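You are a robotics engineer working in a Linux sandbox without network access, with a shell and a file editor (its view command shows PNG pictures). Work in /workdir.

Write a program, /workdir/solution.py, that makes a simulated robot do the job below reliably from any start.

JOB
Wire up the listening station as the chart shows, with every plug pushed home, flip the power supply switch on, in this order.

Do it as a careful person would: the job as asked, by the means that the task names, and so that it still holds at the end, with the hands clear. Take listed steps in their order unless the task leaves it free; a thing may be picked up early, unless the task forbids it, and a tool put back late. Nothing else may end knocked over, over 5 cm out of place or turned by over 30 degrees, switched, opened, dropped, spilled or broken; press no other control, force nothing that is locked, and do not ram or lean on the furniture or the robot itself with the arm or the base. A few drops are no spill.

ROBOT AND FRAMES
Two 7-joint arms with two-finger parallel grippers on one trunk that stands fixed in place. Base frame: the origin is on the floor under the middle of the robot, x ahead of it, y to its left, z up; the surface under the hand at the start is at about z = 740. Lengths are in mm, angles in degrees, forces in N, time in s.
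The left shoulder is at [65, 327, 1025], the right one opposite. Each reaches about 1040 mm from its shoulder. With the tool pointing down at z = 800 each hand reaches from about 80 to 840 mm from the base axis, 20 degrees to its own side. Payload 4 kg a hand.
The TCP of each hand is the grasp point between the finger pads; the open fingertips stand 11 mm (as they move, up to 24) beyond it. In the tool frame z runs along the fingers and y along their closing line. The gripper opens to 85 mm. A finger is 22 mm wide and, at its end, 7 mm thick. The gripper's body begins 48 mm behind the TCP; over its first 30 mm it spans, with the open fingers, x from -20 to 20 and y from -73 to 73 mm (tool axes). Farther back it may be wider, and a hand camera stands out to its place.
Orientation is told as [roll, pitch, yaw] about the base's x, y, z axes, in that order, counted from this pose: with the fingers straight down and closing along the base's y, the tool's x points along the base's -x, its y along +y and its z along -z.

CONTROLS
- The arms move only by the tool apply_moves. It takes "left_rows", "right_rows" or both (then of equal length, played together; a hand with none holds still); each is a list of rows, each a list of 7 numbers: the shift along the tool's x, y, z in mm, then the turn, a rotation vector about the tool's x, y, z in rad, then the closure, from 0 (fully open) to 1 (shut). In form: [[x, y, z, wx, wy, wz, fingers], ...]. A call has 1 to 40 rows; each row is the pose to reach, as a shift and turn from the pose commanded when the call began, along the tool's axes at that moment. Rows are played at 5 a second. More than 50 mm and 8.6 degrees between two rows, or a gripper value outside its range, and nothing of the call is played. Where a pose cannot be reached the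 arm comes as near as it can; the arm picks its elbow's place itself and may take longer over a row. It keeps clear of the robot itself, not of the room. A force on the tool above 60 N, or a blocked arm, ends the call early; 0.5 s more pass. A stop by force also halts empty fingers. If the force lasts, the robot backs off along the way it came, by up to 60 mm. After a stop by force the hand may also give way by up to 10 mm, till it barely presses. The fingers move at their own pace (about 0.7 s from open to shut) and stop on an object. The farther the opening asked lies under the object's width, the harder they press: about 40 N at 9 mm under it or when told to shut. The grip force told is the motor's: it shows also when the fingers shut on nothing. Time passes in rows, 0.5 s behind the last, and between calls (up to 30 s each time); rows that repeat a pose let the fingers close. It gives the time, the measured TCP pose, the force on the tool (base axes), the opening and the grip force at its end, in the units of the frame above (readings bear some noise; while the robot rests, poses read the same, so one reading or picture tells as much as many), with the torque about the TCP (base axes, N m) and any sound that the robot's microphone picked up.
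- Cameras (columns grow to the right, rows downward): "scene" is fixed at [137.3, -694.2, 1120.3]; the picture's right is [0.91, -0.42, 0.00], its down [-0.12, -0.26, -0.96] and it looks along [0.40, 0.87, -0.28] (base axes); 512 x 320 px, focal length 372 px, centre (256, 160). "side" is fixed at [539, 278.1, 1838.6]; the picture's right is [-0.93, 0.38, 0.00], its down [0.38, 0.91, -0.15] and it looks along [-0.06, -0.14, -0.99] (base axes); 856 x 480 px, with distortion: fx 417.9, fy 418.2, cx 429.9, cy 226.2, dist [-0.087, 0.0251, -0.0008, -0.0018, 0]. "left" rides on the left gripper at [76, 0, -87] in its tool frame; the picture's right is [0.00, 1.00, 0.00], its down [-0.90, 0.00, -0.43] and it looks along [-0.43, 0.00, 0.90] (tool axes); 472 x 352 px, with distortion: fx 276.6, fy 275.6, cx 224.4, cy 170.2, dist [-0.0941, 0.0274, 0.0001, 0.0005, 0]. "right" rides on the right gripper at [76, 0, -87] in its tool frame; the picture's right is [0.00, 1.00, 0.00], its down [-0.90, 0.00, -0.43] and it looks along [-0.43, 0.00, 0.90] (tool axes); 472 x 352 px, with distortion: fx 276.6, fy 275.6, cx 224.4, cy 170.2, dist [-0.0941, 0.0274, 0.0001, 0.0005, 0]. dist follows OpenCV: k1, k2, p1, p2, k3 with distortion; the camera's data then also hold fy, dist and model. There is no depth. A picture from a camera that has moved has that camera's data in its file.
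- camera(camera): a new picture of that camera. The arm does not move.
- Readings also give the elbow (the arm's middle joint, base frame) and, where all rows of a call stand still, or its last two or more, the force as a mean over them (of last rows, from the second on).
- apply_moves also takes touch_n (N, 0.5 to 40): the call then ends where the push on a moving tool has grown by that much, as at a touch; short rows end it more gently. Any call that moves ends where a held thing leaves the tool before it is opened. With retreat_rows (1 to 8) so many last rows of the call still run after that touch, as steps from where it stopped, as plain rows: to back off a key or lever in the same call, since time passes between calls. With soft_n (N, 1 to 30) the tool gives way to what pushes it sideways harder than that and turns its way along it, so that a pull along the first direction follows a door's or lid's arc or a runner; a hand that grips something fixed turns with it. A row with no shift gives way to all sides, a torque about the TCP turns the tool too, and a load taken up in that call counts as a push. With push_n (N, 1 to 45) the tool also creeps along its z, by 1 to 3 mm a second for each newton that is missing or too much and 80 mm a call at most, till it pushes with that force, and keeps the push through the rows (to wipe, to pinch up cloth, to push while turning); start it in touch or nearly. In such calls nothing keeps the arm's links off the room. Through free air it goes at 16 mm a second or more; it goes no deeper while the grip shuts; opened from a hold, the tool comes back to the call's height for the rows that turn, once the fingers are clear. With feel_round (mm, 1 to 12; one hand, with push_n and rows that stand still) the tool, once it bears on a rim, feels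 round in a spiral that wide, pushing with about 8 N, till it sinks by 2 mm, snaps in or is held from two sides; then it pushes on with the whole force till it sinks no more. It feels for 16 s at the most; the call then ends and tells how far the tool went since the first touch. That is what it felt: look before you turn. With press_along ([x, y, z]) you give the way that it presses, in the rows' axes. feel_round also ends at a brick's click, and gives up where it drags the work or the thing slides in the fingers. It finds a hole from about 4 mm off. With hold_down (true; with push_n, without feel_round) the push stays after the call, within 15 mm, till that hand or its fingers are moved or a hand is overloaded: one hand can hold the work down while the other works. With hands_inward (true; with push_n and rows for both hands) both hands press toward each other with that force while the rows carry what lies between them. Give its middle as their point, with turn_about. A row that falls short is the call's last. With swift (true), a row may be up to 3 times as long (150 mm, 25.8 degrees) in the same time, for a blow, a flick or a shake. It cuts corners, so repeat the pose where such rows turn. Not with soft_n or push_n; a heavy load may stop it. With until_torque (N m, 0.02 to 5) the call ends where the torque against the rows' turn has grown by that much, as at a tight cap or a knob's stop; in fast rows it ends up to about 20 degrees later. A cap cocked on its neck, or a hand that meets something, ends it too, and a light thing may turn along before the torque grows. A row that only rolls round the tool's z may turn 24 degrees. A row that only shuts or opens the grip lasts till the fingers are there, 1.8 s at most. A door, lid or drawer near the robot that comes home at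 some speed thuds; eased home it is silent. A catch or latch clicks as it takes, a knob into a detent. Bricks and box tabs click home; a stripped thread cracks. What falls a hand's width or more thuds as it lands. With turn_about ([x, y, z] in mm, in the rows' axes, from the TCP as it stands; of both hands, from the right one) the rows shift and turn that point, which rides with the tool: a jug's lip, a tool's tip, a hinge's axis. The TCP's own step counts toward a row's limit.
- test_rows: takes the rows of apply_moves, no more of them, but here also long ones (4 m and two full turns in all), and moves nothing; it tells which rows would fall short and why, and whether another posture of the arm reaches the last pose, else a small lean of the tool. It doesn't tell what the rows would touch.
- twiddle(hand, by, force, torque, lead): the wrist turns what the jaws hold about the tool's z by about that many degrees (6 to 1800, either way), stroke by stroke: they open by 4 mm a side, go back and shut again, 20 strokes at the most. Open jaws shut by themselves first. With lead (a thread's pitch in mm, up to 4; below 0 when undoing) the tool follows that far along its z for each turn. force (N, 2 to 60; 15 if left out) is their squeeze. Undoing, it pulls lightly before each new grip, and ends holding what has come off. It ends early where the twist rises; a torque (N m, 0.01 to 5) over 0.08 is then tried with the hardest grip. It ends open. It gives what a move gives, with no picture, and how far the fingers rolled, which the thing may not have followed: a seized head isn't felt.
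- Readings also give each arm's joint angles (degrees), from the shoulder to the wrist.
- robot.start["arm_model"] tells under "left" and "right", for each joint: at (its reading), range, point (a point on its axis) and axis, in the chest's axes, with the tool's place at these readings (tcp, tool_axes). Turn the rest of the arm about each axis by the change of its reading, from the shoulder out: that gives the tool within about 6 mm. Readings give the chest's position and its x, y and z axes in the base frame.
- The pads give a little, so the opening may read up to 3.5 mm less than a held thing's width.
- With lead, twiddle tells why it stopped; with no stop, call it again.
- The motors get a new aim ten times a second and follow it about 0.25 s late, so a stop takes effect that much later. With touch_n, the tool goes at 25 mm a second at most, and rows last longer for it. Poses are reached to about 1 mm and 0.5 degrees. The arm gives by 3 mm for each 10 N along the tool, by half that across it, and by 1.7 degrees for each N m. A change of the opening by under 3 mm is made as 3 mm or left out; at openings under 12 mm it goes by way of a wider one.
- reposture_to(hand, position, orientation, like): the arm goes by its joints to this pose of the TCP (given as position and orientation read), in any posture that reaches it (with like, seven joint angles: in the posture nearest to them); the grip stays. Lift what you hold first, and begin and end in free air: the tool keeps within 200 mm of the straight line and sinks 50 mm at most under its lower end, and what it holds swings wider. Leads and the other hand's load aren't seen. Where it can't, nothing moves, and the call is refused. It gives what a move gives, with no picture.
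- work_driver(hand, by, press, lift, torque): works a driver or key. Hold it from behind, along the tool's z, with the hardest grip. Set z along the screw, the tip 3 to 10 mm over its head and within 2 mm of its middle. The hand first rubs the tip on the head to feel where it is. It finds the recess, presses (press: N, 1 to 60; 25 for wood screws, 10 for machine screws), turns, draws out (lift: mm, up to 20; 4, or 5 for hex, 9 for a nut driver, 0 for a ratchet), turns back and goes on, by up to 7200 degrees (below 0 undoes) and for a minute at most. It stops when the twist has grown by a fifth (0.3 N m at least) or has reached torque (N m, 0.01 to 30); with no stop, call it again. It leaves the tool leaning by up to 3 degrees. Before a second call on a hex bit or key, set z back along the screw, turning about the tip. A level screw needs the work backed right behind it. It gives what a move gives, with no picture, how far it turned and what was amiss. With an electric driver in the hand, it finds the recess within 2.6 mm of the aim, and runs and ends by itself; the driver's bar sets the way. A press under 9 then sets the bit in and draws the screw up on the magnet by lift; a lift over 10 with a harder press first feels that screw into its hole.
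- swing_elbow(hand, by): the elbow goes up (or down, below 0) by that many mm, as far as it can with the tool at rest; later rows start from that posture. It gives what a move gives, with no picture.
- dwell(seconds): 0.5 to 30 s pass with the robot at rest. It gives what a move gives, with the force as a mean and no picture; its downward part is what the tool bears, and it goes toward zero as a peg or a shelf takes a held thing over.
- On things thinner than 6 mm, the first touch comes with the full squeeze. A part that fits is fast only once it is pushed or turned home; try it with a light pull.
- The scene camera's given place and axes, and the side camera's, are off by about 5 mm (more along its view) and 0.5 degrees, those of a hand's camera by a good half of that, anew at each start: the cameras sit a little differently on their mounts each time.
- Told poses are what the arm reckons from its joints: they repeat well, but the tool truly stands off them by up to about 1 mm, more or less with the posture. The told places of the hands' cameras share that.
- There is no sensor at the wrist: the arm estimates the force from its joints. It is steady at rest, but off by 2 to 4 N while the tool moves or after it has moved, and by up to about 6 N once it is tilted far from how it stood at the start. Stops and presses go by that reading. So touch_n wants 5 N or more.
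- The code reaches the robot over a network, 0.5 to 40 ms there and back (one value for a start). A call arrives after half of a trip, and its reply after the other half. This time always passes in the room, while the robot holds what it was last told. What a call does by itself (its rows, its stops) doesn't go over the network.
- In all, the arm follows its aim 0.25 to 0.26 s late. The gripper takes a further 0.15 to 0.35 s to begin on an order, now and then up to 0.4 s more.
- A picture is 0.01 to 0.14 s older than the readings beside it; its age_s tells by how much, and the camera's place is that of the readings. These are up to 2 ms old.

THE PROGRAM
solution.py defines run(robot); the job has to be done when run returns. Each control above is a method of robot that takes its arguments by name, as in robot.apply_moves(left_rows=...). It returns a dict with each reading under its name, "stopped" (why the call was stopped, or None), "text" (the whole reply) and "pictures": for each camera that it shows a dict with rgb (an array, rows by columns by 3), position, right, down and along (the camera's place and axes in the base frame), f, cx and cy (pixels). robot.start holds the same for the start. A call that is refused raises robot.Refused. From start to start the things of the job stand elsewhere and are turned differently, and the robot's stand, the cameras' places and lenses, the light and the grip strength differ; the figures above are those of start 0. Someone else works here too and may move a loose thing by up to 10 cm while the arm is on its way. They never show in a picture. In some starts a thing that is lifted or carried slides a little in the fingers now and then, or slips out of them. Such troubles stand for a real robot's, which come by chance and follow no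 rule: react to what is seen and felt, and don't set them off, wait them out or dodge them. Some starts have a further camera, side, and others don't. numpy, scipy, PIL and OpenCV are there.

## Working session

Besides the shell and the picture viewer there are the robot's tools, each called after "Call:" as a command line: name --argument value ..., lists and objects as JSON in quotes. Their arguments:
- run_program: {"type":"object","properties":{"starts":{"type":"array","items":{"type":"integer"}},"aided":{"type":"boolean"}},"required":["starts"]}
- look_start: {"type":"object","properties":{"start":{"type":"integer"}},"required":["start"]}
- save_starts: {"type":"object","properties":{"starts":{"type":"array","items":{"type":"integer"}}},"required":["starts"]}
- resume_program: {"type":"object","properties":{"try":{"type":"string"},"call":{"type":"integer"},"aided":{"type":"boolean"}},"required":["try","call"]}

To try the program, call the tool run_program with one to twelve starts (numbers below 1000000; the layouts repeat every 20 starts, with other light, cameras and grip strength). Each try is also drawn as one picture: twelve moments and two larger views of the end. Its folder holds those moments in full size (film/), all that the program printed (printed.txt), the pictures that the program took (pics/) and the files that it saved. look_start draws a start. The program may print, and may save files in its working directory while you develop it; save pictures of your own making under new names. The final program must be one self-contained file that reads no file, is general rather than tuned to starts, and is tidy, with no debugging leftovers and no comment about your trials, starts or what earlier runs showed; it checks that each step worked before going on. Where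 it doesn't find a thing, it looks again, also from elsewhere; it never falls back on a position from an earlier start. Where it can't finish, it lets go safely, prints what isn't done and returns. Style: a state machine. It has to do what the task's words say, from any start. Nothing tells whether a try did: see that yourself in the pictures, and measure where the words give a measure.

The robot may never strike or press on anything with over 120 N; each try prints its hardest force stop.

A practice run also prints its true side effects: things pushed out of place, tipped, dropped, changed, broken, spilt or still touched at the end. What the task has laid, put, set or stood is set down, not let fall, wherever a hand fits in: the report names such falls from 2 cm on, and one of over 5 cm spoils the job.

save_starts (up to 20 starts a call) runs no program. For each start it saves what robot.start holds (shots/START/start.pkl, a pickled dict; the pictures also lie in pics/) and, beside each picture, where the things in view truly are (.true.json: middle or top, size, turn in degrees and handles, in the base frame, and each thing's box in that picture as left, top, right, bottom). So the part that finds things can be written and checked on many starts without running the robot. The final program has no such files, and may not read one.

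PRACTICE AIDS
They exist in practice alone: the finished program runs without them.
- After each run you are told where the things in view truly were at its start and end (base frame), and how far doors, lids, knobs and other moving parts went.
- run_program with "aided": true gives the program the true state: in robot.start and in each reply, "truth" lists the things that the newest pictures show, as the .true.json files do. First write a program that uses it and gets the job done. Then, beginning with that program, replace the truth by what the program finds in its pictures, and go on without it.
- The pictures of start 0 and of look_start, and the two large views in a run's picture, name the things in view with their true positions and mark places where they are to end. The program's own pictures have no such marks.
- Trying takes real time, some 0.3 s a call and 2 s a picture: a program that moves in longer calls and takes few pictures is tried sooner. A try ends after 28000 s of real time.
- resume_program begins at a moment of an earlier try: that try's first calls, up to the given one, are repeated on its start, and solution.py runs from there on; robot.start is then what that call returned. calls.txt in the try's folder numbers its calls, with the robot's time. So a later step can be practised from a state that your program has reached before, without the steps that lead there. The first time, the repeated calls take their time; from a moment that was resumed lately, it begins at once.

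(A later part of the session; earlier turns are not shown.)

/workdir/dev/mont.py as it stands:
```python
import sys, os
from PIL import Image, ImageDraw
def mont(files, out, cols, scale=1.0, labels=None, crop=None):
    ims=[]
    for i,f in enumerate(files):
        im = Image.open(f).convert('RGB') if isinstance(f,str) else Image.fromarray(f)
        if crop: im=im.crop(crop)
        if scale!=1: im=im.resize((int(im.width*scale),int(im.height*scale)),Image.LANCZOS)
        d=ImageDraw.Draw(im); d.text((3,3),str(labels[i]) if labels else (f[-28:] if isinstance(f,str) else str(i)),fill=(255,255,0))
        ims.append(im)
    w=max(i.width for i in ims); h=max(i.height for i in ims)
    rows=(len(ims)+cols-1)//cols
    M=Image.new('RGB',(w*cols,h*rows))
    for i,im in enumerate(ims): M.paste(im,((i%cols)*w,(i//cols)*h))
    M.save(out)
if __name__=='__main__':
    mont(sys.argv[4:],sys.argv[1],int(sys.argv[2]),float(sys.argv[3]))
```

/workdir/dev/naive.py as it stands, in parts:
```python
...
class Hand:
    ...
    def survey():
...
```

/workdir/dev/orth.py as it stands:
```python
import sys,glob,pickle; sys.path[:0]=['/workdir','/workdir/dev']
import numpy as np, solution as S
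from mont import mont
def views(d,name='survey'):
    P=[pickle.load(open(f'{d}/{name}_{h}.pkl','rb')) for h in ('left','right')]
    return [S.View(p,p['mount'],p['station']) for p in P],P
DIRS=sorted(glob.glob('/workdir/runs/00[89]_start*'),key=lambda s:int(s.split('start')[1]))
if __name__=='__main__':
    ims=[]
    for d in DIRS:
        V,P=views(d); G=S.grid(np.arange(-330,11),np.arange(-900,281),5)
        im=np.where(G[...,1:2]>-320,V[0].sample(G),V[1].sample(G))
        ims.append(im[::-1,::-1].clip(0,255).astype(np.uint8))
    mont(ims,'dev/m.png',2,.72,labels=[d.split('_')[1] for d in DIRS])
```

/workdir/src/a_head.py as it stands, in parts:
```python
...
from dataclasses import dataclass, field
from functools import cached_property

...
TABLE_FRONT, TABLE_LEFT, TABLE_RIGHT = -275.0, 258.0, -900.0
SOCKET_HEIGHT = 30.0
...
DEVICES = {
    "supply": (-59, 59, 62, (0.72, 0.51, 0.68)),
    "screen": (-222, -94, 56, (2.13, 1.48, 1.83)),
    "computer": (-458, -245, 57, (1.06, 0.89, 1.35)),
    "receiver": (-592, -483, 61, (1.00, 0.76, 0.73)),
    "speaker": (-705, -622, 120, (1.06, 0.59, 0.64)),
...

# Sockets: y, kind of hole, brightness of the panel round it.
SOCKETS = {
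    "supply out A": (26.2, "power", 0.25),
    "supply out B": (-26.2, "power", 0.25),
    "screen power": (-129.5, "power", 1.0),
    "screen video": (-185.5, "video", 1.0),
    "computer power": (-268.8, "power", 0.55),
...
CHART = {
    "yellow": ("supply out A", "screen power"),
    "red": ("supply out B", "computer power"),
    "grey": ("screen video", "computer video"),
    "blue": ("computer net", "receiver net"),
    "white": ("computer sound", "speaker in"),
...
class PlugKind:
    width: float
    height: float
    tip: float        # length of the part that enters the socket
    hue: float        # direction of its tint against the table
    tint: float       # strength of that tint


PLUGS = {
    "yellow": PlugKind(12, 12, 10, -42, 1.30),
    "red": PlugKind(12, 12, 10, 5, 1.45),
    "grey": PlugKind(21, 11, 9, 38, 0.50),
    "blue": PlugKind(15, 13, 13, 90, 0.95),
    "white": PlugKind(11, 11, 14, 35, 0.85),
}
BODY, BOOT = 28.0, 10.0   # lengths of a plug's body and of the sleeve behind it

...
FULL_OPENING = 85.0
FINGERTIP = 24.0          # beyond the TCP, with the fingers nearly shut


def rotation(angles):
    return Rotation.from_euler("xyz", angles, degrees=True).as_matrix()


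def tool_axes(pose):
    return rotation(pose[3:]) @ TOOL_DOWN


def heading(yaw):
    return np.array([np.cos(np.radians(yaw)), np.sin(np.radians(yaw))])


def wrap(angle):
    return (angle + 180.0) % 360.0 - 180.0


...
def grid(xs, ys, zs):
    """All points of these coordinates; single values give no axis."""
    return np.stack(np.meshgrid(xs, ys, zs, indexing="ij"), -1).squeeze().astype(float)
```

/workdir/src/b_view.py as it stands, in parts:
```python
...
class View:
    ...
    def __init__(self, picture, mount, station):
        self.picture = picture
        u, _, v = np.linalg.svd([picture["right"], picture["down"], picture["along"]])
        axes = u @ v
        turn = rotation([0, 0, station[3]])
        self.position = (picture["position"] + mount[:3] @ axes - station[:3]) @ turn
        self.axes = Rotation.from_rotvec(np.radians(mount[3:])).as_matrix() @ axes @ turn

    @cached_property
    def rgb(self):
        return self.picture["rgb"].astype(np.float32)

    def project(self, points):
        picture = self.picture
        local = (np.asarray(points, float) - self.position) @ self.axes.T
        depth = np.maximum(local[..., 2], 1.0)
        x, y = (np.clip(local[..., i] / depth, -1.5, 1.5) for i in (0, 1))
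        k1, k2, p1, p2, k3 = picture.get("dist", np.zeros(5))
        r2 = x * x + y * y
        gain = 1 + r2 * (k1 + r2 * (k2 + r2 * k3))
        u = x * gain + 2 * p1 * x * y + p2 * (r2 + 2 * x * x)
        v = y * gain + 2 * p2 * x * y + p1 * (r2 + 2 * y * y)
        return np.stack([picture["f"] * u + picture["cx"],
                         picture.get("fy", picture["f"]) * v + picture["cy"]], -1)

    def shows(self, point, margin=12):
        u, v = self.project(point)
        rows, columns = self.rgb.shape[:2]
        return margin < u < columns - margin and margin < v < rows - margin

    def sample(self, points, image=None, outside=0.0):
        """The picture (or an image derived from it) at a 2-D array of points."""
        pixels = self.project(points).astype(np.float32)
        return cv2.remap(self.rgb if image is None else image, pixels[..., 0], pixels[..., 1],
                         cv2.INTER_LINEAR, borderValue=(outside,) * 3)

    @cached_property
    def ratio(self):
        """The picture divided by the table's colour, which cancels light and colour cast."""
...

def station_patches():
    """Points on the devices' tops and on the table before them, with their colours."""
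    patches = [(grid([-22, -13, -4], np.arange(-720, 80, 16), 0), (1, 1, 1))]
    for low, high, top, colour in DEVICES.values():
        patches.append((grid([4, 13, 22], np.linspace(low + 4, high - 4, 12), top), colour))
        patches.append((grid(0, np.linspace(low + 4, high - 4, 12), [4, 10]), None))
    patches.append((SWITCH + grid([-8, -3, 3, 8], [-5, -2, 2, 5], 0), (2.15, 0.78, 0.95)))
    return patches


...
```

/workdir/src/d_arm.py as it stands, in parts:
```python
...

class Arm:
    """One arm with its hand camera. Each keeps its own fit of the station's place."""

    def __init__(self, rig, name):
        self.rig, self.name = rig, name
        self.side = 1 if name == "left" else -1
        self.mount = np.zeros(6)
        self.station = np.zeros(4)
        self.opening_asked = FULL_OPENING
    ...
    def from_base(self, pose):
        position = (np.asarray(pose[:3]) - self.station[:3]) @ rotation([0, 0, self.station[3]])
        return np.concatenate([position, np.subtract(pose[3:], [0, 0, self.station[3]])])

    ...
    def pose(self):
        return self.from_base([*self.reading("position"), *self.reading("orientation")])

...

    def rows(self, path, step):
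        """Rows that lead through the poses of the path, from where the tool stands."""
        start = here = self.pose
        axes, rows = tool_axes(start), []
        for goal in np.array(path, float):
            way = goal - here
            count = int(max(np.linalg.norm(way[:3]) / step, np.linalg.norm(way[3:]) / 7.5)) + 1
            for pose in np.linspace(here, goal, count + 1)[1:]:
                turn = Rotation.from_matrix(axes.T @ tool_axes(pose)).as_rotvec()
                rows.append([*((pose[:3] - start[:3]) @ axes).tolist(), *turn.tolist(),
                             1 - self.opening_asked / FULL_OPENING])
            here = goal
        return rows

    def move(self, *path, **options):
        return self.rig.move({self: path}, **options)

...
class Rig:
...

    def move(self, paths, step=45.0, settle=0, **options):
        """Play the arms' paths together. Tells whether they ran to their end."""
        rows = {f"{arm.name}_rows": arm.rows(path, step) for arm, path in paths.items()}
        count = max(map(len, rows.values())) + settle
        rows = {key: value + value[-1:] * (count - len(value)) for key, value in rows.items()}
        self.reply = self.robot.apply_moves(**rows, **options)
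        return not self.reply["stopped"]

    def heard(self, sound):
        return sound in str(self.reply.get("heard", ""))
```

View /workdir/dev/m.png

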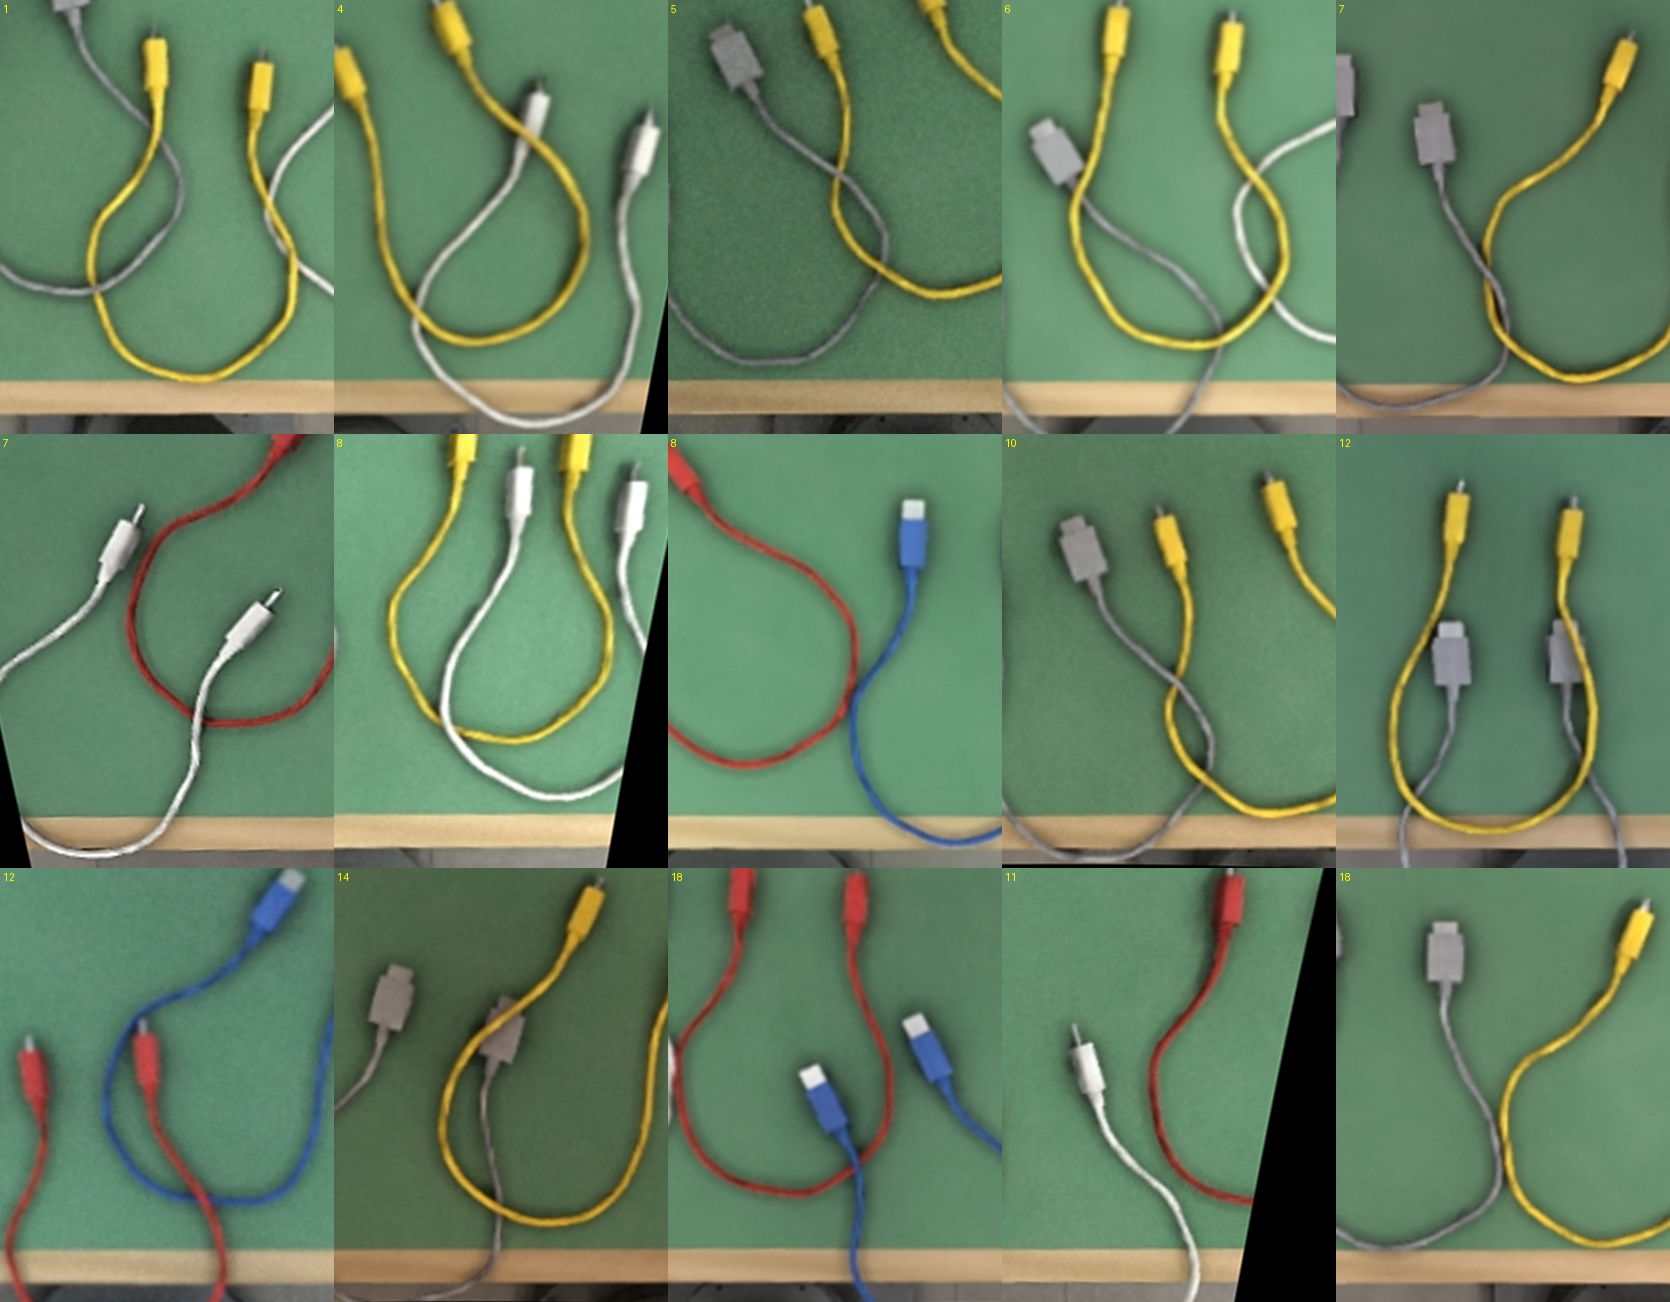

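```bash
cd /workdir; python3 - <<'E'
import sys; sys.path.insert(0,'dev')
from orth import *
import cv2, collections
R=collections.defaultdict(list)
for d in DIRS:
    V,P=views(d)
    for v,p in zip(V,P):
        tt=p['truth']; tt=tt if isinstance(tt,list) else tt['things']
        for t in tt:
            if not t['name'].endswith('plug'): continue
            col=t['name'].split()[0]; k=S.PLUGS[col]; st=p['station']
            c=(np.array(t['centre'])-st[:3])@S.rotation([0,0,st[3]]); h=S.heading(t['yaw']+90)
            b=c[:2]+h*(5-k.tip/2); pts=np.array([[[*(b+h*s),k.height-2] for s in (-6,0,6)]])
            if not v.shows(pts[0,1]): continue
            r=v.sample(pts,v.ratio).mean((0,1)); a,bb=r[0]-r[1],r[2]-r[1]
            R[col].append([np.degrees(np.arctan2(bb,a)),np.hypot(a,bb),r[1],(r[1]-1)/np.hypot(a,bb),np.hypot(a,bb)/r.mean()])
np.set_printoptions(precision=2,suppress=True,linewidth=150)
for c,r in R.items(): print(c,len(r),'hue,strength,G,whiteness,sat'); print(np.percentile(r,[0,5,50,95,100],axis=0).T)
E
```

```text
yellow 33 hue,strength,G,whiteness,sat
[[-46.89 -46.39 -42.45 -41.13 -40.51]
 [  0.99   1.1    1.41   1.55   1.61]
 [  1.5    1.5    1.6    1.68   1.72]
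 [  0.37   0.38   0.42   0.57   0.58]
 [  0.65   0.67   0.87   0.92   0.92]]
grey 30 hue,strength,G,whiteness,sat
[[21.18 33.44 37.   38.04 38.41]
 [ 0.48  0.56  0.61  0.65  0.66]
 [ 0.96  1.11  1.21  1.27  1.28]
 [-0.09  0.2   0.35  0.41  0.43]
 [ 0.4   0.4   0.41  0.42  0.43]]
white 55 hue,strength,G,whiteness,sat
[[28.82 29.15 31.16 35.01 36.54]
 [ 0.66  0.72  0.89  0.96  1.02]
 [ 1.43  1.57  1.76  1.87  1.93]
 [ 0.65  0.7   0.85  0.91  0.93]
 [ 0.36  0.38  0.41  0.42  0.43]]
red 31 hue,strength,G,whiteness,sat
[[ 3.2   3.53  3.92  4.36  4.56]
 [ 1.48  1.51  1.61  1.73  1.74]
 [ 0.48  0.48  0.51  0.55  0.56]
 [-0.35 -0.33 -0.3  -0.28 -0.26]
 [ 1.38  1.42  1.48  1.55  1.55]]
blue 30 hue,strength,G,whiteness,sat
[[89.49 89.65 92.35 94.38 94.95]
 [ 0.87  0.88  0.96  1.    1.05]
 [ 0.79  0.79  0.83  0.86  0.87]
 [-0.23 -0.22 -0.18 -0.15 -0.12]
 [ 0.77  0.79  0.85  0.89  0.89]]
```

```bash
cd /workdir/src && python3 - <<'E'
s=open('a_head.py').read()
i=s.index('PLUGS = {'); j=s.index('BODY, BOOT')
s=s[:i]+'''PLUGS = {
    "yellow": PlugKind(12, 12, 10, -43, 1.25, 0.42),
    "red": PlugKind(12, 12, 10, 4, 1.45, -0.30),
    "grey": PlugKind(21, 11, 9, 37, 0.52, 0.15),
    "blue": PlugKind(15, 13, 13, 92, 0.88, -0.18),
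    "white": PlugKind(11, 11, 14, 32, 0.78, 0.80),
}
'''+s[j:]
s=s.replace('''    tint: float       # strength of that tint
''','''    tint: float       # strength of that tint
    light: float      # how much lighter than the table it is, for each unit of tint
''').replace('from functools import cached_property','from functools import cached_property, lru_cache')
open('a_head.py','w').write(s)
s=open('b_view.py').read()
s=s.replace('''

def station_patches''','''
    @cached_property
    def tints(self):
        """Images from 0 to 1: how far each pixel shows each lead's colour, and the table's."""
        a, b, light = np.moveaxis(against_table(cv2.GaussianBlur(self.ratio, (0, 0), 0.5)), -1, 0)
        strength, hue = np.hypot(a, b), np.degrees(np.arctan2(b, a))
        near = np.ones((3, 3))
        white = np.clip((cv2.dilate(light, near) / (cv2.dilate(strength, near) + 0.01) - 0.42)
                        / 0.16, 0, 1)
        tints = {colour: np.minimum(strength / kind.tint, 1)
                 * np.exp(-(wrap(hue - kind.hue) / 21) ** 4) for colour, kind in PLUGS.items()}
        tints["white"] *= white
        tints["grey"] *= 1 - white
        tints["table"] = 1 - np.minimum(sum(tints.values()), 1)
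        return tints


def against_table(ratio):
    """Two channels of tint, both zero on the table even in shadow, and one of lightness."""
    return ratio - np.stack([ratio[..., 1], np.ones_like(ratio[..., 1]), ratio[..., 1]], -1)


def station_patches''',1).replace("a, b, light = np.moveaxis","a, light, b = np.moveaxis").replace('"""Two channels of tint, both zero on the table even in shadow, and one of lightness."""','"""Red tint, lightness and blue tint. The tints are zero on the table, even in shadow."""')
open('b_view.py','w').write(s)
E
cat > c_leads.py <<'E'
@dataclass
class Plug:
    """A plug by the middle of its body and the way its tip points."""
    colour: str
    place: np.ndarray
    yaw: float
    score: float = 0.0
    socket: str = None

    def point(self, along, across=0.0):
        return (self.place + np.multiply.outer(along, heading(self.yaw))
                + np.multiply.outer(across, heading(self.yaw + 90)))


def seated_plug(colour, socket):
    return Plug(colour, np.array([-BODY / 2, SOCKETS[socket][0]]), 0.0, socket=socket)


def at_height(points, z):
    return np.concatenate([points, np.full(np.shape(points)[:-1] + (1,), float(z))], -1)


def plug_patch(pitch, margin):
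    """Coordinates along and across a plug that cover it and its surroundings."""
    reach = int(margin / pitch)
    return np.meshgrid(*(np.arange(-int(size / pitch) - reach, int(size / pitch) + reach + 1) * pitch
                         for size in (36, 17)), indexing="ij")


@lru_cache
def plug_model(colour, pitch):
    """Weights that are positive on a plug seen from above and negative round it."""
    kind = PLUGS[colour]
    along, across = plug_patch(pitch, 0)
    across = np.abs(across)
    body = (np.abs(along) <= BODY / 2) & (across <= kind.width / 2)
    tail = (along < 0) & (across <= np.where(along > -BODY / 2 - BOOT, 3.3, 1.5))
    tip = (along > BODY / 2) & (along <= BODY / 2 + kind.tip + 1) & (across <= kind.width / 3)
    inside = body | tail | (tip & (colour == "grey"))
    band = (ndimage.distance_transform_edt(~(body | tail | tip)) * pitch <= 5.5) & (along > -28)
    band |= (along > 0) & (across <= 4)
    band &= ~(body | tail | tip)
    return (inside / inside.sum() - band / band.sum()).astype(np.float32) / 2


def fit_plug(view, colour, place, yaws, margin, pitch):
    """The best match of that plug, lying on the table near a place with one of these yaws."""
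    evidence = view.tints[colour] - view.tints["table"]
    along, across = plug_patch(pitch, margin)
    best = None
    for yaw in yaws:
        guess = Plug(colour, place, yaw)
        points = at_height(guess.point(along, across), 0.65 * PLUGS[colour].height)
        match = cv2.matchTemplate(view.sample(points, evidence), plug_model(colour, pitch),
                                  cv2.TM_CCORR)
        match = cv2.GaussianBlur(match, (0, 0), 0.6 / pitch)
        if best is None or match.max() > best.score:
            peak = np.unravel_index(match.argmax(), match.shape)
            offset = (peak - (np.array(match.shape) - 1) / 2) * pitch
            best = Plug(colour, guess.point(*offset), wrap(yaw), float(match.max()))
    return best


class Survey:
    """The leads as they lie on the table, from one picture of each hand."""

    XS = np.arange(TABLE_FRONT - 20, -7, 2.0)
    YS = np.arange(TABLE_RIGHT, TABLE_LEFT + 12, 2.0)

    def __init__(self, views, seated):
        self.views = views
        self.seam = (views[0].position[1] + views[1].position[1]) / 2
        self.maps = {name: self.mosaic(name) for name in PLUGS}
        self.maps["lead"] = np.minimum(sum(self.maps.values()), 1)
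        self.plugs, self.cables = {}, {}
        for colour, sockets in CHART.items():
            home = [seated_plug(colour, socket) for socket in sockets if socket in seated]
            plugs = home + self.find_loose(colour, home)[:2 - len(home)]
            self.plugs[colour] = sorted(plugs, key=lambda plug: -plug.place[1])
            if len(plugs) == 2 and len(home) < 2:
                self.cables[colour] = self.trace(*self.plugs[colour])
        self.crossings = [crossing for pair in itertools.permutations(self.cables, 2)
                          for crossing in self.hidden_places(*pair)]

    def view_of(self, place):
        return self.views[0 if place[1] > self.seam else 1]

    def mosaic(self, name):
        points = grid(self.XS, self.YS, 3)
        left, right = (view.sample(points, view.tints[name]) for view in self.views)
        return np.maximum(left * (self.YS > self.seam - 10), right * (self.YS < self.seam + 10))

    def cell(self, points):
        index = np.rint((np.asarray(points) - [self.XS[0], self.YS[0]]) / 2).astype(int)
        return (np.clip(index[..., 0], 0, len(self.XS) - 1),
                np.clip(index[..., 1], 0, len(self.YS) - 1))

    def apparent(self, plug, along=0.0):
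        """Where on the map a point of a plug shows; a seated one stands above the table."""
        point = plug.point(along)
        if plug.socket is None:
            return point
        eye = self.view_of(point).position
        return eye[:2] + (point - eye[:2]) * (eye[2] - 3) / (eye[2] - SOCKET_HEIGHT)

    def find_loose(self, colour, home):
        thick = cv2.blur(self.maps[colour], (5, 5))
        thick[(self.XS < TABLE_FRONT + 4) | (self.XS > -18)] = 0
        found = []
        for _ in range(8):
            i, j = np.unravel_index(thick.argmax(), thick.shape)
            if thick[i, j] < 0.45:
                break
            thick[max(i - 8, 0):i + 9, max(j - 8, 0):j + 9] = 0
            place = np.array([self.XS[i], self.YS[j]])
            view = self.view_of(place)
            plug = fit_plug(view, colour, place, range(0, 360, 15), 14, 1.5)
            plug = fit_plug(view, colour, plug.place, plug.yaw + np.arange(-9, 10, 3), 3, 1.0)
            if plug.score > 0.42 and all(np.linalg.norm(plug.place - self.apparent(other)) > 22
                                         for other in home):
                found.append(plug)
        found.sort(key=lambda plug: -plug.score)
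        return [plug for k, plug in enumerate(found)
                if all(np.linalg.norm(plug.place - better.place) > 16 for better in found[:k])]

    def trace(self, start, end):
        """The cable from one plug to the other as points 2 mm apart: the cheapest way there."""
        own = self.maps[start.colour]
        cost = 1 / (np.minimum(own / 0.7, 1) ** 2 + 0.04 * self.maps["lead"] + 0.015)
        cost[self.XS < TABLE_FRONT + 2] = 3
        nodes = np.arange(cost.size).reshape(cost.shape)
        links = [(nodes[1:], nodes[:-1], 1), (nodes[:, 1:], nodes[:, :-1], 1),
                 (nodes[1:, 1:], nodes[:-1, :-1], 1.41), (nodes[1:, :-1], nodes[:-1, 1:], 1.41)]
        tails, heads = (np.concatenate([link[k].ravel() for link in links]) for k in (0, 1))
        lengths = np.concatenate([np.full(link[0].size, link[2]) for link in links])
        graph = sparse.csr_matrix((lengths * (cost.flat[tails] + cost.flat[heads]), (tails, heads)),
                                  shape=(cost.size, cost.size))
        first, last = (nodes[self.cell(self.apparent(plug, -BODY / 2))] for plug in (start, end))
        before = dijkstra(graph, directed=False, indices=last, return_predecessors=True)[1]
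        way = [first]
        while way[-1] != last:
            way.append(before[way[-1]])
        i, j = np.unravel_index(way, cost.shape)
        points = np.vstack([np.linspace(start.point(BODY / 2), start.point(-BODY / 2), 14),
                            np.stack([self.XS[i], self.YS[j]], -1),
                            np.linspace(end.point(-BODY / 2), end.point(BODY / 2), 14)])
        return ndimage.gaussian_filter1d(points, 2, axis=0, mode="nearest")

    def hidden_places(self, under, over):
        """Crossings (over, under, place) at which one lead's colour gives way to the other's."""
        cable = self.cables[under]
        gaps = np.linalg.norm(cable[:, None] - self.cables[over], axis=-1).min(1)
        stretches, count = ndimage.label((gaps < 9) & (cable[:, 0] > TABLE_FRONT + 4))
        colours = np.array([np.multiply(kind.tint, [heading(kind.hue)[0], 0.4 * kind.light,
                                                    heading(kind.hue)[1]])
                            for kind in (PLUGS[under], PLUGS[over])])
        way = np.gradient(cable, axis=0)
        normal = way[:, ::-1] * [1, -1] / (np.linalg.norm(way, axis=1, keepdims=True) + 1e-6)
        crossings = []
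        for label in range(1, count + 1):
            here = stretches == label
            points = cable[here, None] + normal[here, None] * np.linspace(-2, 2, 5)[:, None]
            view = self.view_of(points[0, 0])
            seen = against_table(view.sample(at_height(points, 5), view.ratio)) * [1, 0.4, 1]
            own, other = np.moveaxis(seen @ np.linalg.pinv(colours), -1, 0)
            share = own.max(1) / (own.max(1) + np.maximum(other.max(1), 0.3))
            if share.min() < 0.33:
                crossings.append((over, under, cable[here][share.argmin()]))
            DEBUG.append((over, under, cable[here][share.argmin()].round(), round(float(share.min()),2), round(float(own.max(1).min()),2)))
        return crossings
DEBUG=[]


E
cat a_head.py b_view.py c_leads.py d_arm.py z_collect.py > ../solution.py; cd ..; cat > dev/tsurvey.py <<'E'
import sys; sys.path.insert(0,'/workdir/dev')
from orth import *
import cv2,time
COL=dict(yellow=(255,160,0),red=(255,0,255),grey=(0,0,0),blue=(0,255,255),white=(120,120,255))
def draw(sv,res=1.5):
    G=S.grid(np.arange(10,-310,-res),np.arange(280,-900,-res),3); V=sv.views
    im=np.ascontiguousarray(np.where(G[...,1:2]>sv.seam,V[0].sample(G),V[1].sample(G)).clip(0,255).astype(np.uint8))
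    px=lambda p:(int((280-p[1])/res),int((10-p[0])/res))
    for c,cab in sv.cables.items():
        for p in cab[::3]: cv2.circle(im,px(p),0,COL[c],1)
    for c,pl in sv.plugs.items():
        for p in pl: cv2.arrowedLine(im,px(p.place),px(p.point(40)),COL[c],1)
    for o,u,p in sv.crossings: cv2.circle(im,px(p),6,COL[o],1)
    return im
if __name__=='__main__':
  ims=[]
  for d in DIRS:
    V,P=views(d); t=time.time(); S.DEBUG.clear(); sv=S.Survey(V,set()); t=time.time()-t
    T=[]
    for p in P:
        tt=p['truth']; tt=tt if isinstance(tt,list) else tt['things']; st=p['station']
        for q in tt:
            if q['name'].endswith('plug'):
                col=q['name'].split()[0]; c=(np.array(q['centre'])-st[:3])@S.rotation([0,0,st[3]])
                T.append((col,c[:2]+S.heading(q['yaw']+90)*(5-S.PLUGS[col].tip/2),q['yaw']+90))
    out=[]
    for c,pl in sv.plugs.items():
        for p in pl:
            q=min((q for q in T if q[0]==c),key=lambda q:np.linalg.norm(q[1]-p.place))
            out.append('%s%.2f/%.0f/%.0f'%(c[0],p.score,np.linalg.norm(q[1]-p.place),S.wrap(q[2]-p.yaw)))
    print(d.split('_')[1],'%.1fs'%t,' '.join(out)); print('     ',[(o[0]+'>'+u[0],*p.astype(int).tolist(),s,m) for o,u,p,s,m in S.DEBUG])
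    ims.append(draw(sv))
  mont(ims,'dev/m.png',2,1,labels=[d.split('_')[1] for d in DIRS])
E
python3 dev/tsurvey.py
```

```text
start1 1.0s y0.73/1/0 y0.69/0/2 r0.70/2/-3 r0.73/2/0 g0.74/1/-2 g0.67/2/-1 b0.72/2/2 b0.69/3/2 w0.76/0/2 w0.73/1/-2
      [('g>y', -139, -121, 0.71, 0.74), ('g>y', -223, -85, 0.13, 0.12), ('w>y', -169, -189, 0.54, 0.6), ('y>g', -223, -88, 0.69, 0.74), ('y>g', -129, -122, 0.21, 0.2), ('y>w', -183, -197, 0.11, 0.09)]
start3 0.8s y0.62/2/1 y0.57/1/1 r0.71/1/-2 r0.69/1/-2 g0.76/1/-1 g0.76/2/-1 b0.72/1/2 b0.71/1/2 w0.68/2/1 w0.63/2/-2
      []
start4 0.9s y0.68/1/3 y0.64/1/3 r0.70/2/-2 r0.72/2/-2 g0.73/0/-2 g0.73/1/-2 b0.72/3/0 b0.69/4/3 w0.55/1/5 w0.73/2/-4
      [('w>y', -235, -208, 0.62, 0.71), ('w>y', -132, -276, 0.5, 0.6), ('y>w', -133, -274, 0.33, 0.3), ('y>w', -237, -210, 0.22, 0.2)]
start5 0.9s y0.75/1/2 y0.72/0/1 r0.73/1/-2 r0.75/1/-2 g0.76/0/0 g0.75/0/0 b0.74/1/0 b0.70/1/3 w0.76/1/3 w0.72/1/3
      [('g>y', -155, -89, 0.16, 0.17), ('g>y', -212, -114, 0.71, 0.77), ('y>g', -211, -114, 0.24, 0.25), ('y>g', -153, -86, 0.73, 0.81)]
start6 0.9s y0.68/1/1 y0.64/2/1 r0.69/2/-1 r0.74/2/-1 g0.75/1/1 g0.66/1/1 b0.70/2/0 b0.69/2/0 w0.76/0/0 w0.72/1/3
      [('g>y', -167, -56, 0.64, 0.7), ('g>y', -254, -140, 0.69, 0.67), ('w>y', -227, -171, 0.69, 0.67), ('w>y', -157, -162, 0.69, 0.67), ('y>g', -253, -140, 0.15, 0.12), ('y>g', -165, -55, 0.29, 0.28), ('y>w', -157, -160, 0.2, 0.17), ('y>w', -225, -170, 0.12, 0.09)]
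start7 0.9s y0.76/2/-1 y0.75/2/0 r0.68/2/-2 r0.69/2/-2 g0.74/4/-1 g0.75/2/-1 b0.75/0/-1 b0.73/1/2 w0.72/2/2 w0.79/1/-1
      [('g>y', -213, -11, 0.05, 0.05), ('w>r', -221, -360, 0.11, 0.13), ('y>g', -253, -22, 0.21, 0.25), ('r>w', -219, -358, 0.63, 0.8)]
start8 0.8s y0.63/3/4 y0.63/2/-3 r0.68/1/1 r0.71/1/1 g0.76/3/1 g0.73/2/1 b0.70/2/1 b0.68/1/1 w0.72/1/3 w0.72/1/-1
      [('w>y', -225, -258, 0.06, 0.05), ('b>r', -207, -597, 0.64, 0.54), ('r>b', -217, -602, 0.66, 0.58), ('y>w', -229, -261, 0.71, 0.78)]
start10 0.9s y0.74/1/0 y0.71/1/2 r0.71/1/-1 r0.74/1/-1 g0.75/2/-1 g0.76/2/-1 b0.73/1/1 b0.69/0/1 w0.71/3/2 w0.76/1/-1
      [('g>y', -199, -84, 0.08, 0.09), ('g>y', -259, -104, 0.72, 0.76), ('y>g', -255, -101, 0.17, 0.13), ('y>g', -203, -88, 0.74, 0.85)]
start11 0.9s y0.75/0/0 y0.72/0/0 r0.65/1/-3 r0.67/1/-3 g0.64/1/-4 g0.76/1/-1 b0.70/1/2 b0.68/1/2 w0.76/1/2 w0.74/2/2
      []
start12 0.9s y0.74/1/1 y0.72/1/1 r0.66/1/-4 r0.67/0/-1 g0.68/1/1 g0.51/3/-5 b0.66/1/-1 b0.67/1/-2 w0.71/0/3 w0.72/1/-3
      [('g>y', -269, -46, 0.75, 0.92), ('g>y', -267, -138, 0.69, 0.68), ('g>y', -253, -148, 0.68, 0.7), ('b>r', -257, -566, 0.7, 0.71), ('y>g', -271, -49, 0.18, 0.2), ('y>g', -249, -150, 0.2, 0.2), ('r>b', -249, -562, 0.15, 0.15)]
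start13 1.0s y0.73/0/3 y0.70/1/3 r0.73/1/-1 r0.75/1/-1 g0.75/0/-2 g0.76/0/-2 b0.69/2/2 b0.64/2/2 w0.74/0/2 w0.73/0/-1
      []
start14 1.0s y0.75/1/1 y0.73/2/1 r0.63/0/-2 r0.71/1/-2 g0.77/1/-1 g0.53/1/2 b0.70/3/-1 b0.68/1/2 w0.76/0/4 w0.68/1/-2
      [('g>y', -138, -74, 0.62, 0.79), ('g>y', -255, -70, 0.75, 0.89), ('y>g', -253, -68, 0.17, 0.2), ('y>g', -140, -75, 0.46, 0.7)]
start15 1.0s y0.74/0/0 y0.73/1/2 r0.67/1/-2 r0.71/0/-2 g0.77/1/-1 g0.73/1/-1 b0.70/1/2 b0.68/1/2 w0.74/0/2 w0.71/1/-3
      []
start17 1.0s y0.74/0/1 y0.74/1/1 r0.74/2/-2 r0.76/2/-2 g0.74/1/0 g0.76/0/0 b0.73/2/0 b0.71/3/0 w0.72/1/3 w0.76/2/-3
      []
start18 0.9s y0.70/1/2 y0.70/0/1 r0.70/1/-2 r0.73/0/-2 g0.73/2/-1 g0.70/1/-1 b0.72/1/0 b0.73/0/-1 w0.71/2/-3 w0.73/1/-3
      [('g>y', -215, -72, 0.67, 0.6), ('b>r', -227, -552, 0.14, 0.12), ('w>r', -171, -446, 0.49, 0.67), ('y>g', -203, -63, 0.67, 0.62), ('r>b', -231, -554, 0.63, 0.71), ('r>w', -185, -440, 0.62, 0.49)]
```

```bash
cd /workdir/src && python3 - <<'E'
s=open('c_leads.py').read()
s=s.replace('''            DEBUG.append((over, under, cable[here][share.argmin()].round(), round(float(share.min()),2), round(float(own.max(1).min()),2)))
''','').replace('DEBUG=[]\n','').replace('share.min() < 0.33','share.min() < 0.38')
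s=s.rstrip()+'''

    def span(self, colour):
        """The stretch of y that a lead takes up."""
        ys = [plug.place[1] + side for plug in self.plugs[colour] for side in (-22, 22)]
        if colour in self.cables:
            ys += list(self.cables[colour][:, 1])
        return round(min(ys)), round(max(ys))

    def clearance(self, moving):
        """A map of the distance to the nearest thing, leaving out the plug that is to move."""
        taken = self.maps["lead"] > 0.3
        along, across = np.meshgrid(np.arange(-45, 32), np.arange(-17, 18))
        taken[self.cell(moving.point(along, across))] = False
        for plug in itertools.chain(*self.plugs.values()):
            if plug.socket and plug is not moving:
                taken[self.cell(plug.point(np.arange(-75, 14)))] = True
        taken[self.XS < TABLE_FRONT] = taken[:, self.YS > TABLE_LEFT] = taken[:, 0] = True
        return 2 * ndimage.distance_transform_edt(~taken)


def fit_seated(view, colour, socket):
    """How clearly a plug shows in that socket, and how far it stands out from its seat."""
    plug, kind = seated_plug(colour, socket), PLUGS[colour]
    along, across = np.meshgrid(np.arange(-36.0, 0, 0.5),
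                                np.linspace(-1, 1, 9) * (kind.width / 2 - 1), indexing="ij")
    points = at_height(plug.point(along, across), SOCKET_HEIGHT)
    fill = view.sample(points, view.tints[colour]).mean(1)
    inner = np.convolve(fill, np.ones(16) / 16, "valid")
    rear = np.argmax(inner[8:-8] - inner[:-16] + 0.0 * inner[16:])
    return float(inner[-1]), float(-BODY / 2 - along[rear + 12, 0])


def is_crowded(view, plug):
    """Whether something lies where the fingers come down beside a plug."""
    edge = PLUGS[plug.colour].width / 2
    sides = np.arange(edge + 5, edge + 16)
    along, across = np.meshgrid(np.arange(-14, 11), np.concatenate([sides, -sides]))
    table = view.sample(at_height(plug.point(along, across), 3), view.tints["table"])
    return (table < 0.5).sum() > 10


'''
open('c_leads.py','w').write(s)

s=open('d_arm.py').read()
i=s.index('    def rows(self, path, step):'); j=s.index('    def move(self, *path')
s=s[:i]+'''    def rows(self, poses):
        """These poses as rows, counted from where the tool stands."""
        start = self.pose
        axes = tool_axes(start)
        return [[*((pose[:3] - start[:3]) @ axes).tolist(),
                 *Rotation.from_matrix(axes.T @ tool_axes(pose)).as_rotvec().tolist(),
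                 1 - self.opening_asked / FULL_OPENING] for pose in poses]

    def stretch(self, pose):
        """How far the wrist is from the shoulder with the tool at this pose."""
        wrist = pose[:3] - WRIST * tool_axes(pose)[:, 2]
        return np.linalg.norm(wrist - self.from_base([60, 330 * self.side, 1025, 0, 0, 0])[:3])

    def reaches(self, pose):
        return STRETCH[0] < self.stretch(pose) < STRETCH[1] and not hits_device(pose)

    def can_follow(self, *path):
        text = self.rig.robot.test_rows(**{f"{self.name}_rows": self.rows(np.array(path))})["text"]
        return "fall short" not in text

'''+s[j:]
i=s.index('    def move(self, paths, step'); j=s.index('    def heard(')
s=s[:i]+'''    def move(self, paths, step=45.0, settle=0, **options):
        """Take the arms through their poses, in step. Tells whether nothing stopped them."""
        corners = np.array([[arm.pose, *path] for arm, path in paths.items()], float)
        poses = []
        for start, end in zip(corners.swapaxes(0, 1), corners.swapaxes(0, 1)[1:]):
            shift, turn = (np.linalg.norm(part, axis=1).max() for part in np.hsplit(end - start, 2))
            poses += list(np.linspace(start, end, int(max(shift / step, turn / 7.5)) + 2)[1:])
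        poses = np.array(poses + poses[-1:] * settle)
        for first in range(0, len(poses), 40):
            self.reply = self.robot.apply_moves(
                **{f"{arm.name}_rows": arm.rows(poses[first:first + 40, k])
                   for k, arm in enumerate(paths)}, **options)
            if self.reply["stopped"]:
                return False
        return True

'''+s[j:]
s=s.replace('''class Arm:''','''def hits_device(pose):
    """Whether the gripper or its camera would come too near a device at this pose."""
    outline = np.vstack([grid([-11, 11], [-26, 26], FINGERTIP).reshape(-1, 3),
                         grid([-15, 15], [-50, 50], -20).reshape(-1, 3),
                         grid([-20, 20], [-66, 0, 66], -48).reshape(-1, 3),
                         grid([-38, 38, 100], [-45, 45], -90).reshape(-1, 3)])
    x, y, z = (pose[:3] + outline @ tool_axes(pose).T).T
    boxes = [(0, low, high, top) for low, high, top, _ in DEVICES.values()] + [MONITOR]
    return any(((x > front - 2) & (y > low - 15) & (y < high + 15) & (z < top + 8)).any()
               for front, low, high, top in boxes)


class Arm:''')
open('d_arm.py','w').write(s)
s=open('a_head.py').read()
s=s.replace('''FINGERTIP = 24.0          # beyond the TCP, with the fingers nearly shut
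''','''FINGERTIP = 24.0          # beyond the TCP, with the fingers nearly shut
WRIST = 310.0             # behind the TCP
STRETCH = (250.0, 718.0)  # how near and how far the wrist can be from the shoulder
YAW_LIMIT = 112.0
''').replace('''
# Sockets: y,''','''MONITOR = (35, -232, -84, 175)   # its front, y from, y to, height

# Sockets: y,''')
open('a_head.py','w').write(s)
E
cat > e_plan.py <<'E'
# ------------------------------------------------------------------------------- planning

PLUG_GAP = (65.0, 300.0)   # least and most y between a lead's plugs while it travels
SLOT = 75                  # half the width of a lead that has been put aside
NEAR_ENOUGH = 25.0         # a plug this near to its place aside stays where it is


def next_hop(ys, goals, pending):
    """Which of the pending plugs (0 is the left one) hops next, and to what y."""
    low, high = PLUG_GAP
    reach = [min(max(goals[0], ys[1] + low), ys[1] + high),
             min(max(goals[1], ys[0] - high), ys[0] - low)]
    k = max(pending, key=lambda k: (abs(reach[k] - goals[k]) < 15, abs(reach[k] - ys[k])))
    return k, goals[k] if abs(reach[k] - goals[k]) < 15 else reach[k]


@lru_cache(maxsize=None)
def count_hops(ys, goals, tolerance):
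    ys, count = list(ys), 0
    pending = [k for k in (0, 1) if abs(ys[k] - goals[k]) >= tolerance]
    while pending and count < 12:
        k, ys[k] = next_hop(ys, goals, pending)
        pending = [other for other in pending if other != k or ys[k] != goals[k]]
        count += 1
    return count


def socket_ys(colour):
    return tuple(SOCKETS[socket][0] for socket in CHART[colour])


def slot_ys(slot):
    return slot + 36, slot - 36


def overlap(first, second):
    return min(first[1], second[1]) - max(first[0], second[0])


def plan_moves(leads, covers):
    """The cheapest series of (colour, slot) that wires everything; no slot means plugging in.

    leads gives each loose lead as (its plugs' ys, its span, how often it was put aside),
    covers the pairs (upper, lower) of leads that lie on each other.
    """
    def moves(state, covers):
        for colour, (ys, span, asides) in state:
            others = tuple(entry for entry in state if entry[0] != colour)
            spans = [lead[1] for _, lead in others]
            buried = 14 * any(lower == colour for _, lower in covers)
            left = frozenset(pair for pair in covers if colour not in pair)

            def cost(goals, tolerance, zone):
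                way = (min(span[0], zone[0]) + 40, max(span[1], zone[1]) - 40)
                return (buried + count_hops(ys, goals, tolerance)
                        + sum(0.5 for other in spans if overlap(way, other) > 0)
                        + sum(min(overlap(zone, other) / 2, 20) for other in spans
                              if overlap(zone, other) > 0))

            goals = socket_ys(colour)
            yield cost(goals, 0, (goals[1] - 15, goals[0] + 15)), (colour, None), others, left
            if asides >= 2:
                continue
            ends = [TABLE_LEFT - 5 - SLOT, TABLE_RIGHT + 30 + SLOT, 50 + SLOT, -690 - SLOT]
            beside = [y for low, high in spans for y in (low - SLOT - 5, high + SLOT + 5)]
            for slot in {10 * round(y / 10) for y in ends + beside if ends[1] <= y <= ends[0]}:
                zone = (slot - SLOT, slot + SLOT)
                if all(overlap(zone, other) <= 0 for other in spans) \\
                        and count_hops(ys, slot_ys(slot), NEAR_ENOUGH):
                    placed = tuple(sorted(others + ((colour, (slot_ys(slot), zone, asides + 1)),)))
                    yield cost(slot_ys(slot), NEAR_ENOUGH, zone), (colour, slot), placed, left

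    def still_needed(state):
        blocked = sum(any(overlap(socket_ys(colour)[::-1], lead[1]) > -15
                          for other, lead in state if other != colour) for colour, _ in state)
        return blocked + sum(count_hops(lead[0], socket_ys(colour), 0) for colour, lead in state)

    beam, best = [(0, 0, (), tuple(sorted(leads.items())), frozenset(covers))], (np.inf, ())
    while beam:
        reached = {}
        for _, spent, steps, state, lying in beam:
            for price, step, after, left in moves(state, lying):
                if not after:
                    best = min(best, (spent + price, steps + (step,)), key=lambda plan: plan[0])
                elif spent + price < reached.get((after, left), (np.inf,))[0]:
                    reached[after, left] = (spent + price, steps + (step,))
        ranked = [(spent + still_needed(key[0]), spent, steps, *key)
                  for key, (spent, steps) in reached.items()]
        beam = heapq.nsmallest(200, (entry for entry in ranked if entry[0] < best[0] + 2),
                               key=lambda entry: entry[0])
    return best[1]


def find_clasp(survey):
    """For two leads hooked round each other: the plug to lift across and the side to go to.

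    That plug's cable first runs over the other lead and then under it. Once it lies on the
    far side of that first crossing, the other lead is simply on top.
    """
    for colour, other in itertools.permutations(survey.cables, 2):
        cable = survey.cables[colour]
        order = sorted((int(np.linalg.norm(cable - place, axis=1).argmin()), over == colour)
                       for over, under, place in survey.crossings
                       if {over, under} == {colour, other})
        if len({on_top for _, on_top in order}) < 2:
            continue
        for plug, (first, second) in zip(survey.plugs[colour], (order[:2], order[:-3:-1])):
            steps = min(first[0], len(cable) - first[0])
            if first[1] and not second[1] and not plug.socket and steps < 110:
                return plug, survey.cables[other]
    return None


E
cat a_head.py b_view.py c_leads.py d_arm.py e_plan.py z_collect.py > ../solution.py; cd ..; cat > dev/tplan.py <<'E'
import sys; sys.path.insert(0,'/workdir/dev')
from orth import *
import time
for d in DIRS:
    V,P=views(d); sv=S.Survey(V,set())
    leads={c:(tuple(round(p.place[1]) for p in sv.plugs[c]),sv.span(c),0) for c in S.CHART}
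    cov={(o,u) for o,u,_ in sv.crossings}; cl=S.find_clasp(sv)
    if cl: cov={p for p in cov if p[0]!=cl[0].colour or p[::-1] not in cov}
    t=time.time(); pl=S.plan_moves(leads,cov); t=time.time()-t
    ys={c:l[0] for c,l in leads.items()}; n=[]
    for c,s in pl:
        g=S.socket_ys(c) if s is None else S.slot_ys(s); n.append(S.count_hops(ys[c],g,0 if s is None else 25)); ys[c]=g
    print(d.split('_')[1],'%.1fs'%t,cl and (cl[0].colour,cl[0].place.round()),[a[0]+'>'+b[0] for a,b in cov],sum(n),' '.join('%s%s(%d)'%(c[0],'!' if s is None else s,k) for (c,s),k in zip(pl,n)))
E
python3 dev/tplan.py
```

```text
Traceback (most recent call last):
  File "/workdir/dev/tplan.py", line 2, in <module>
    from orth import *
  File "/workdir/dev/orth.py", line 2, in <module>
    import numpy as np, solution as S
  File "/workdir/solution.py", line 702
    if all(overlap(zone, other) <= 0 for other in spans) \\
                                                          ^
SyntaxError: unexpected character after line continuation character
```

```bash
cd /workdir/src; sed -i 's/\\\\$/\\/' e_plan.py; wc -l *.py; cat a_head.py b_view.py c_leads.py d_arm.py e_plan.py z_collect.py > ../solution.py; cd ..; python3 dev/tplan.py
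```

```text
  123 a_head.py
  185 b_view.py
  210 c_leads.py
  116 d_arm.py
  113 e_plan.py
   29 z_collect.py
  776 total
start1 0.3s ('yellow', array([ -90., -122.])) ['y>w', 'g>y'] 22 g120(2) y!(2) r-110(4) w-260(2) b!(3) w!(3) r!(2) g!(4)
start3 0.3s None [] 24 g180(2) y!(2) w-370(2) r!(5) b-800(2) w!(3) b!(4) g!(4)
start4 0.2s None ['y>w'] 23 g120(2) y!(2) b-800(2) r-40(4) w!(3) b!(4) r!(2) g!(4)
start5 0.3s ('yellow', array([ -45., -140.])) ['g>y'] 23 g120(2) y!(2) r-40(4) b-800(2) w!(3) b!(4) r!(2) g!(4)
start6 0.3s None ['y>g', 'y>w'] 23 y120(2) b-800(2) w-640(4) g!(3) r!(4) w!(2) b!(4) y!(2)
start7 0.3s ('yellow', array([-121., -143.])) ['w>r', 'g>y'] 20 b-800(2) w-580(2) r-420(1) g!(4) y!(2) r!(3) w!(2) b!(4)
start8 0.3s None ['w>y'] 25 b-800(2) r-640(2) w-480(2) y120(4) g!(2) r!(5) w!(2) b!(4) y!(2)
start10 0.3s ('yellow', array([ -95., -146.])) ['g>y'] 23 g180(2) y!(2) r-180(4) b-800(2) w!(3) r!(2) b!(4) g!(4)
start11 0.2s None [] 20 g180(2) y!(2) r-90(4) b!(3) w!(3) r!(2) g!(4)
start12 0.3s None ['y>g', 'r>b'] 19 y120(2) w-800(4) g!(2) r!(4) b!(2) w!(3) y!(2)
start13 0.3s None [] 22 g180(2) y!(2) w-400(2) r!(4) b-800(2) w!(2) b!(4) g!(4)
start14 0.3s None ['y>g'] 22 b-610(2) y140(4) w-760(4) g!(2) r!(3) b!(2) w!(3) y!(2)
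start15 0.3s None [] 22 g180(2) y!(2) b-610(2) w-760(4) r!(3) b!(2) g!(4) w!(3)
start17 0.2s None [] 22 g120(2) w-250(2) y!(2) r-40(4) b!(3) w!(3) r!(2) g!(4)
start18 0.2s None ['b>r'] 20 g180(2) y!(2) b-800(2) r!(4) w!(2) b!(4) g!(4)
```

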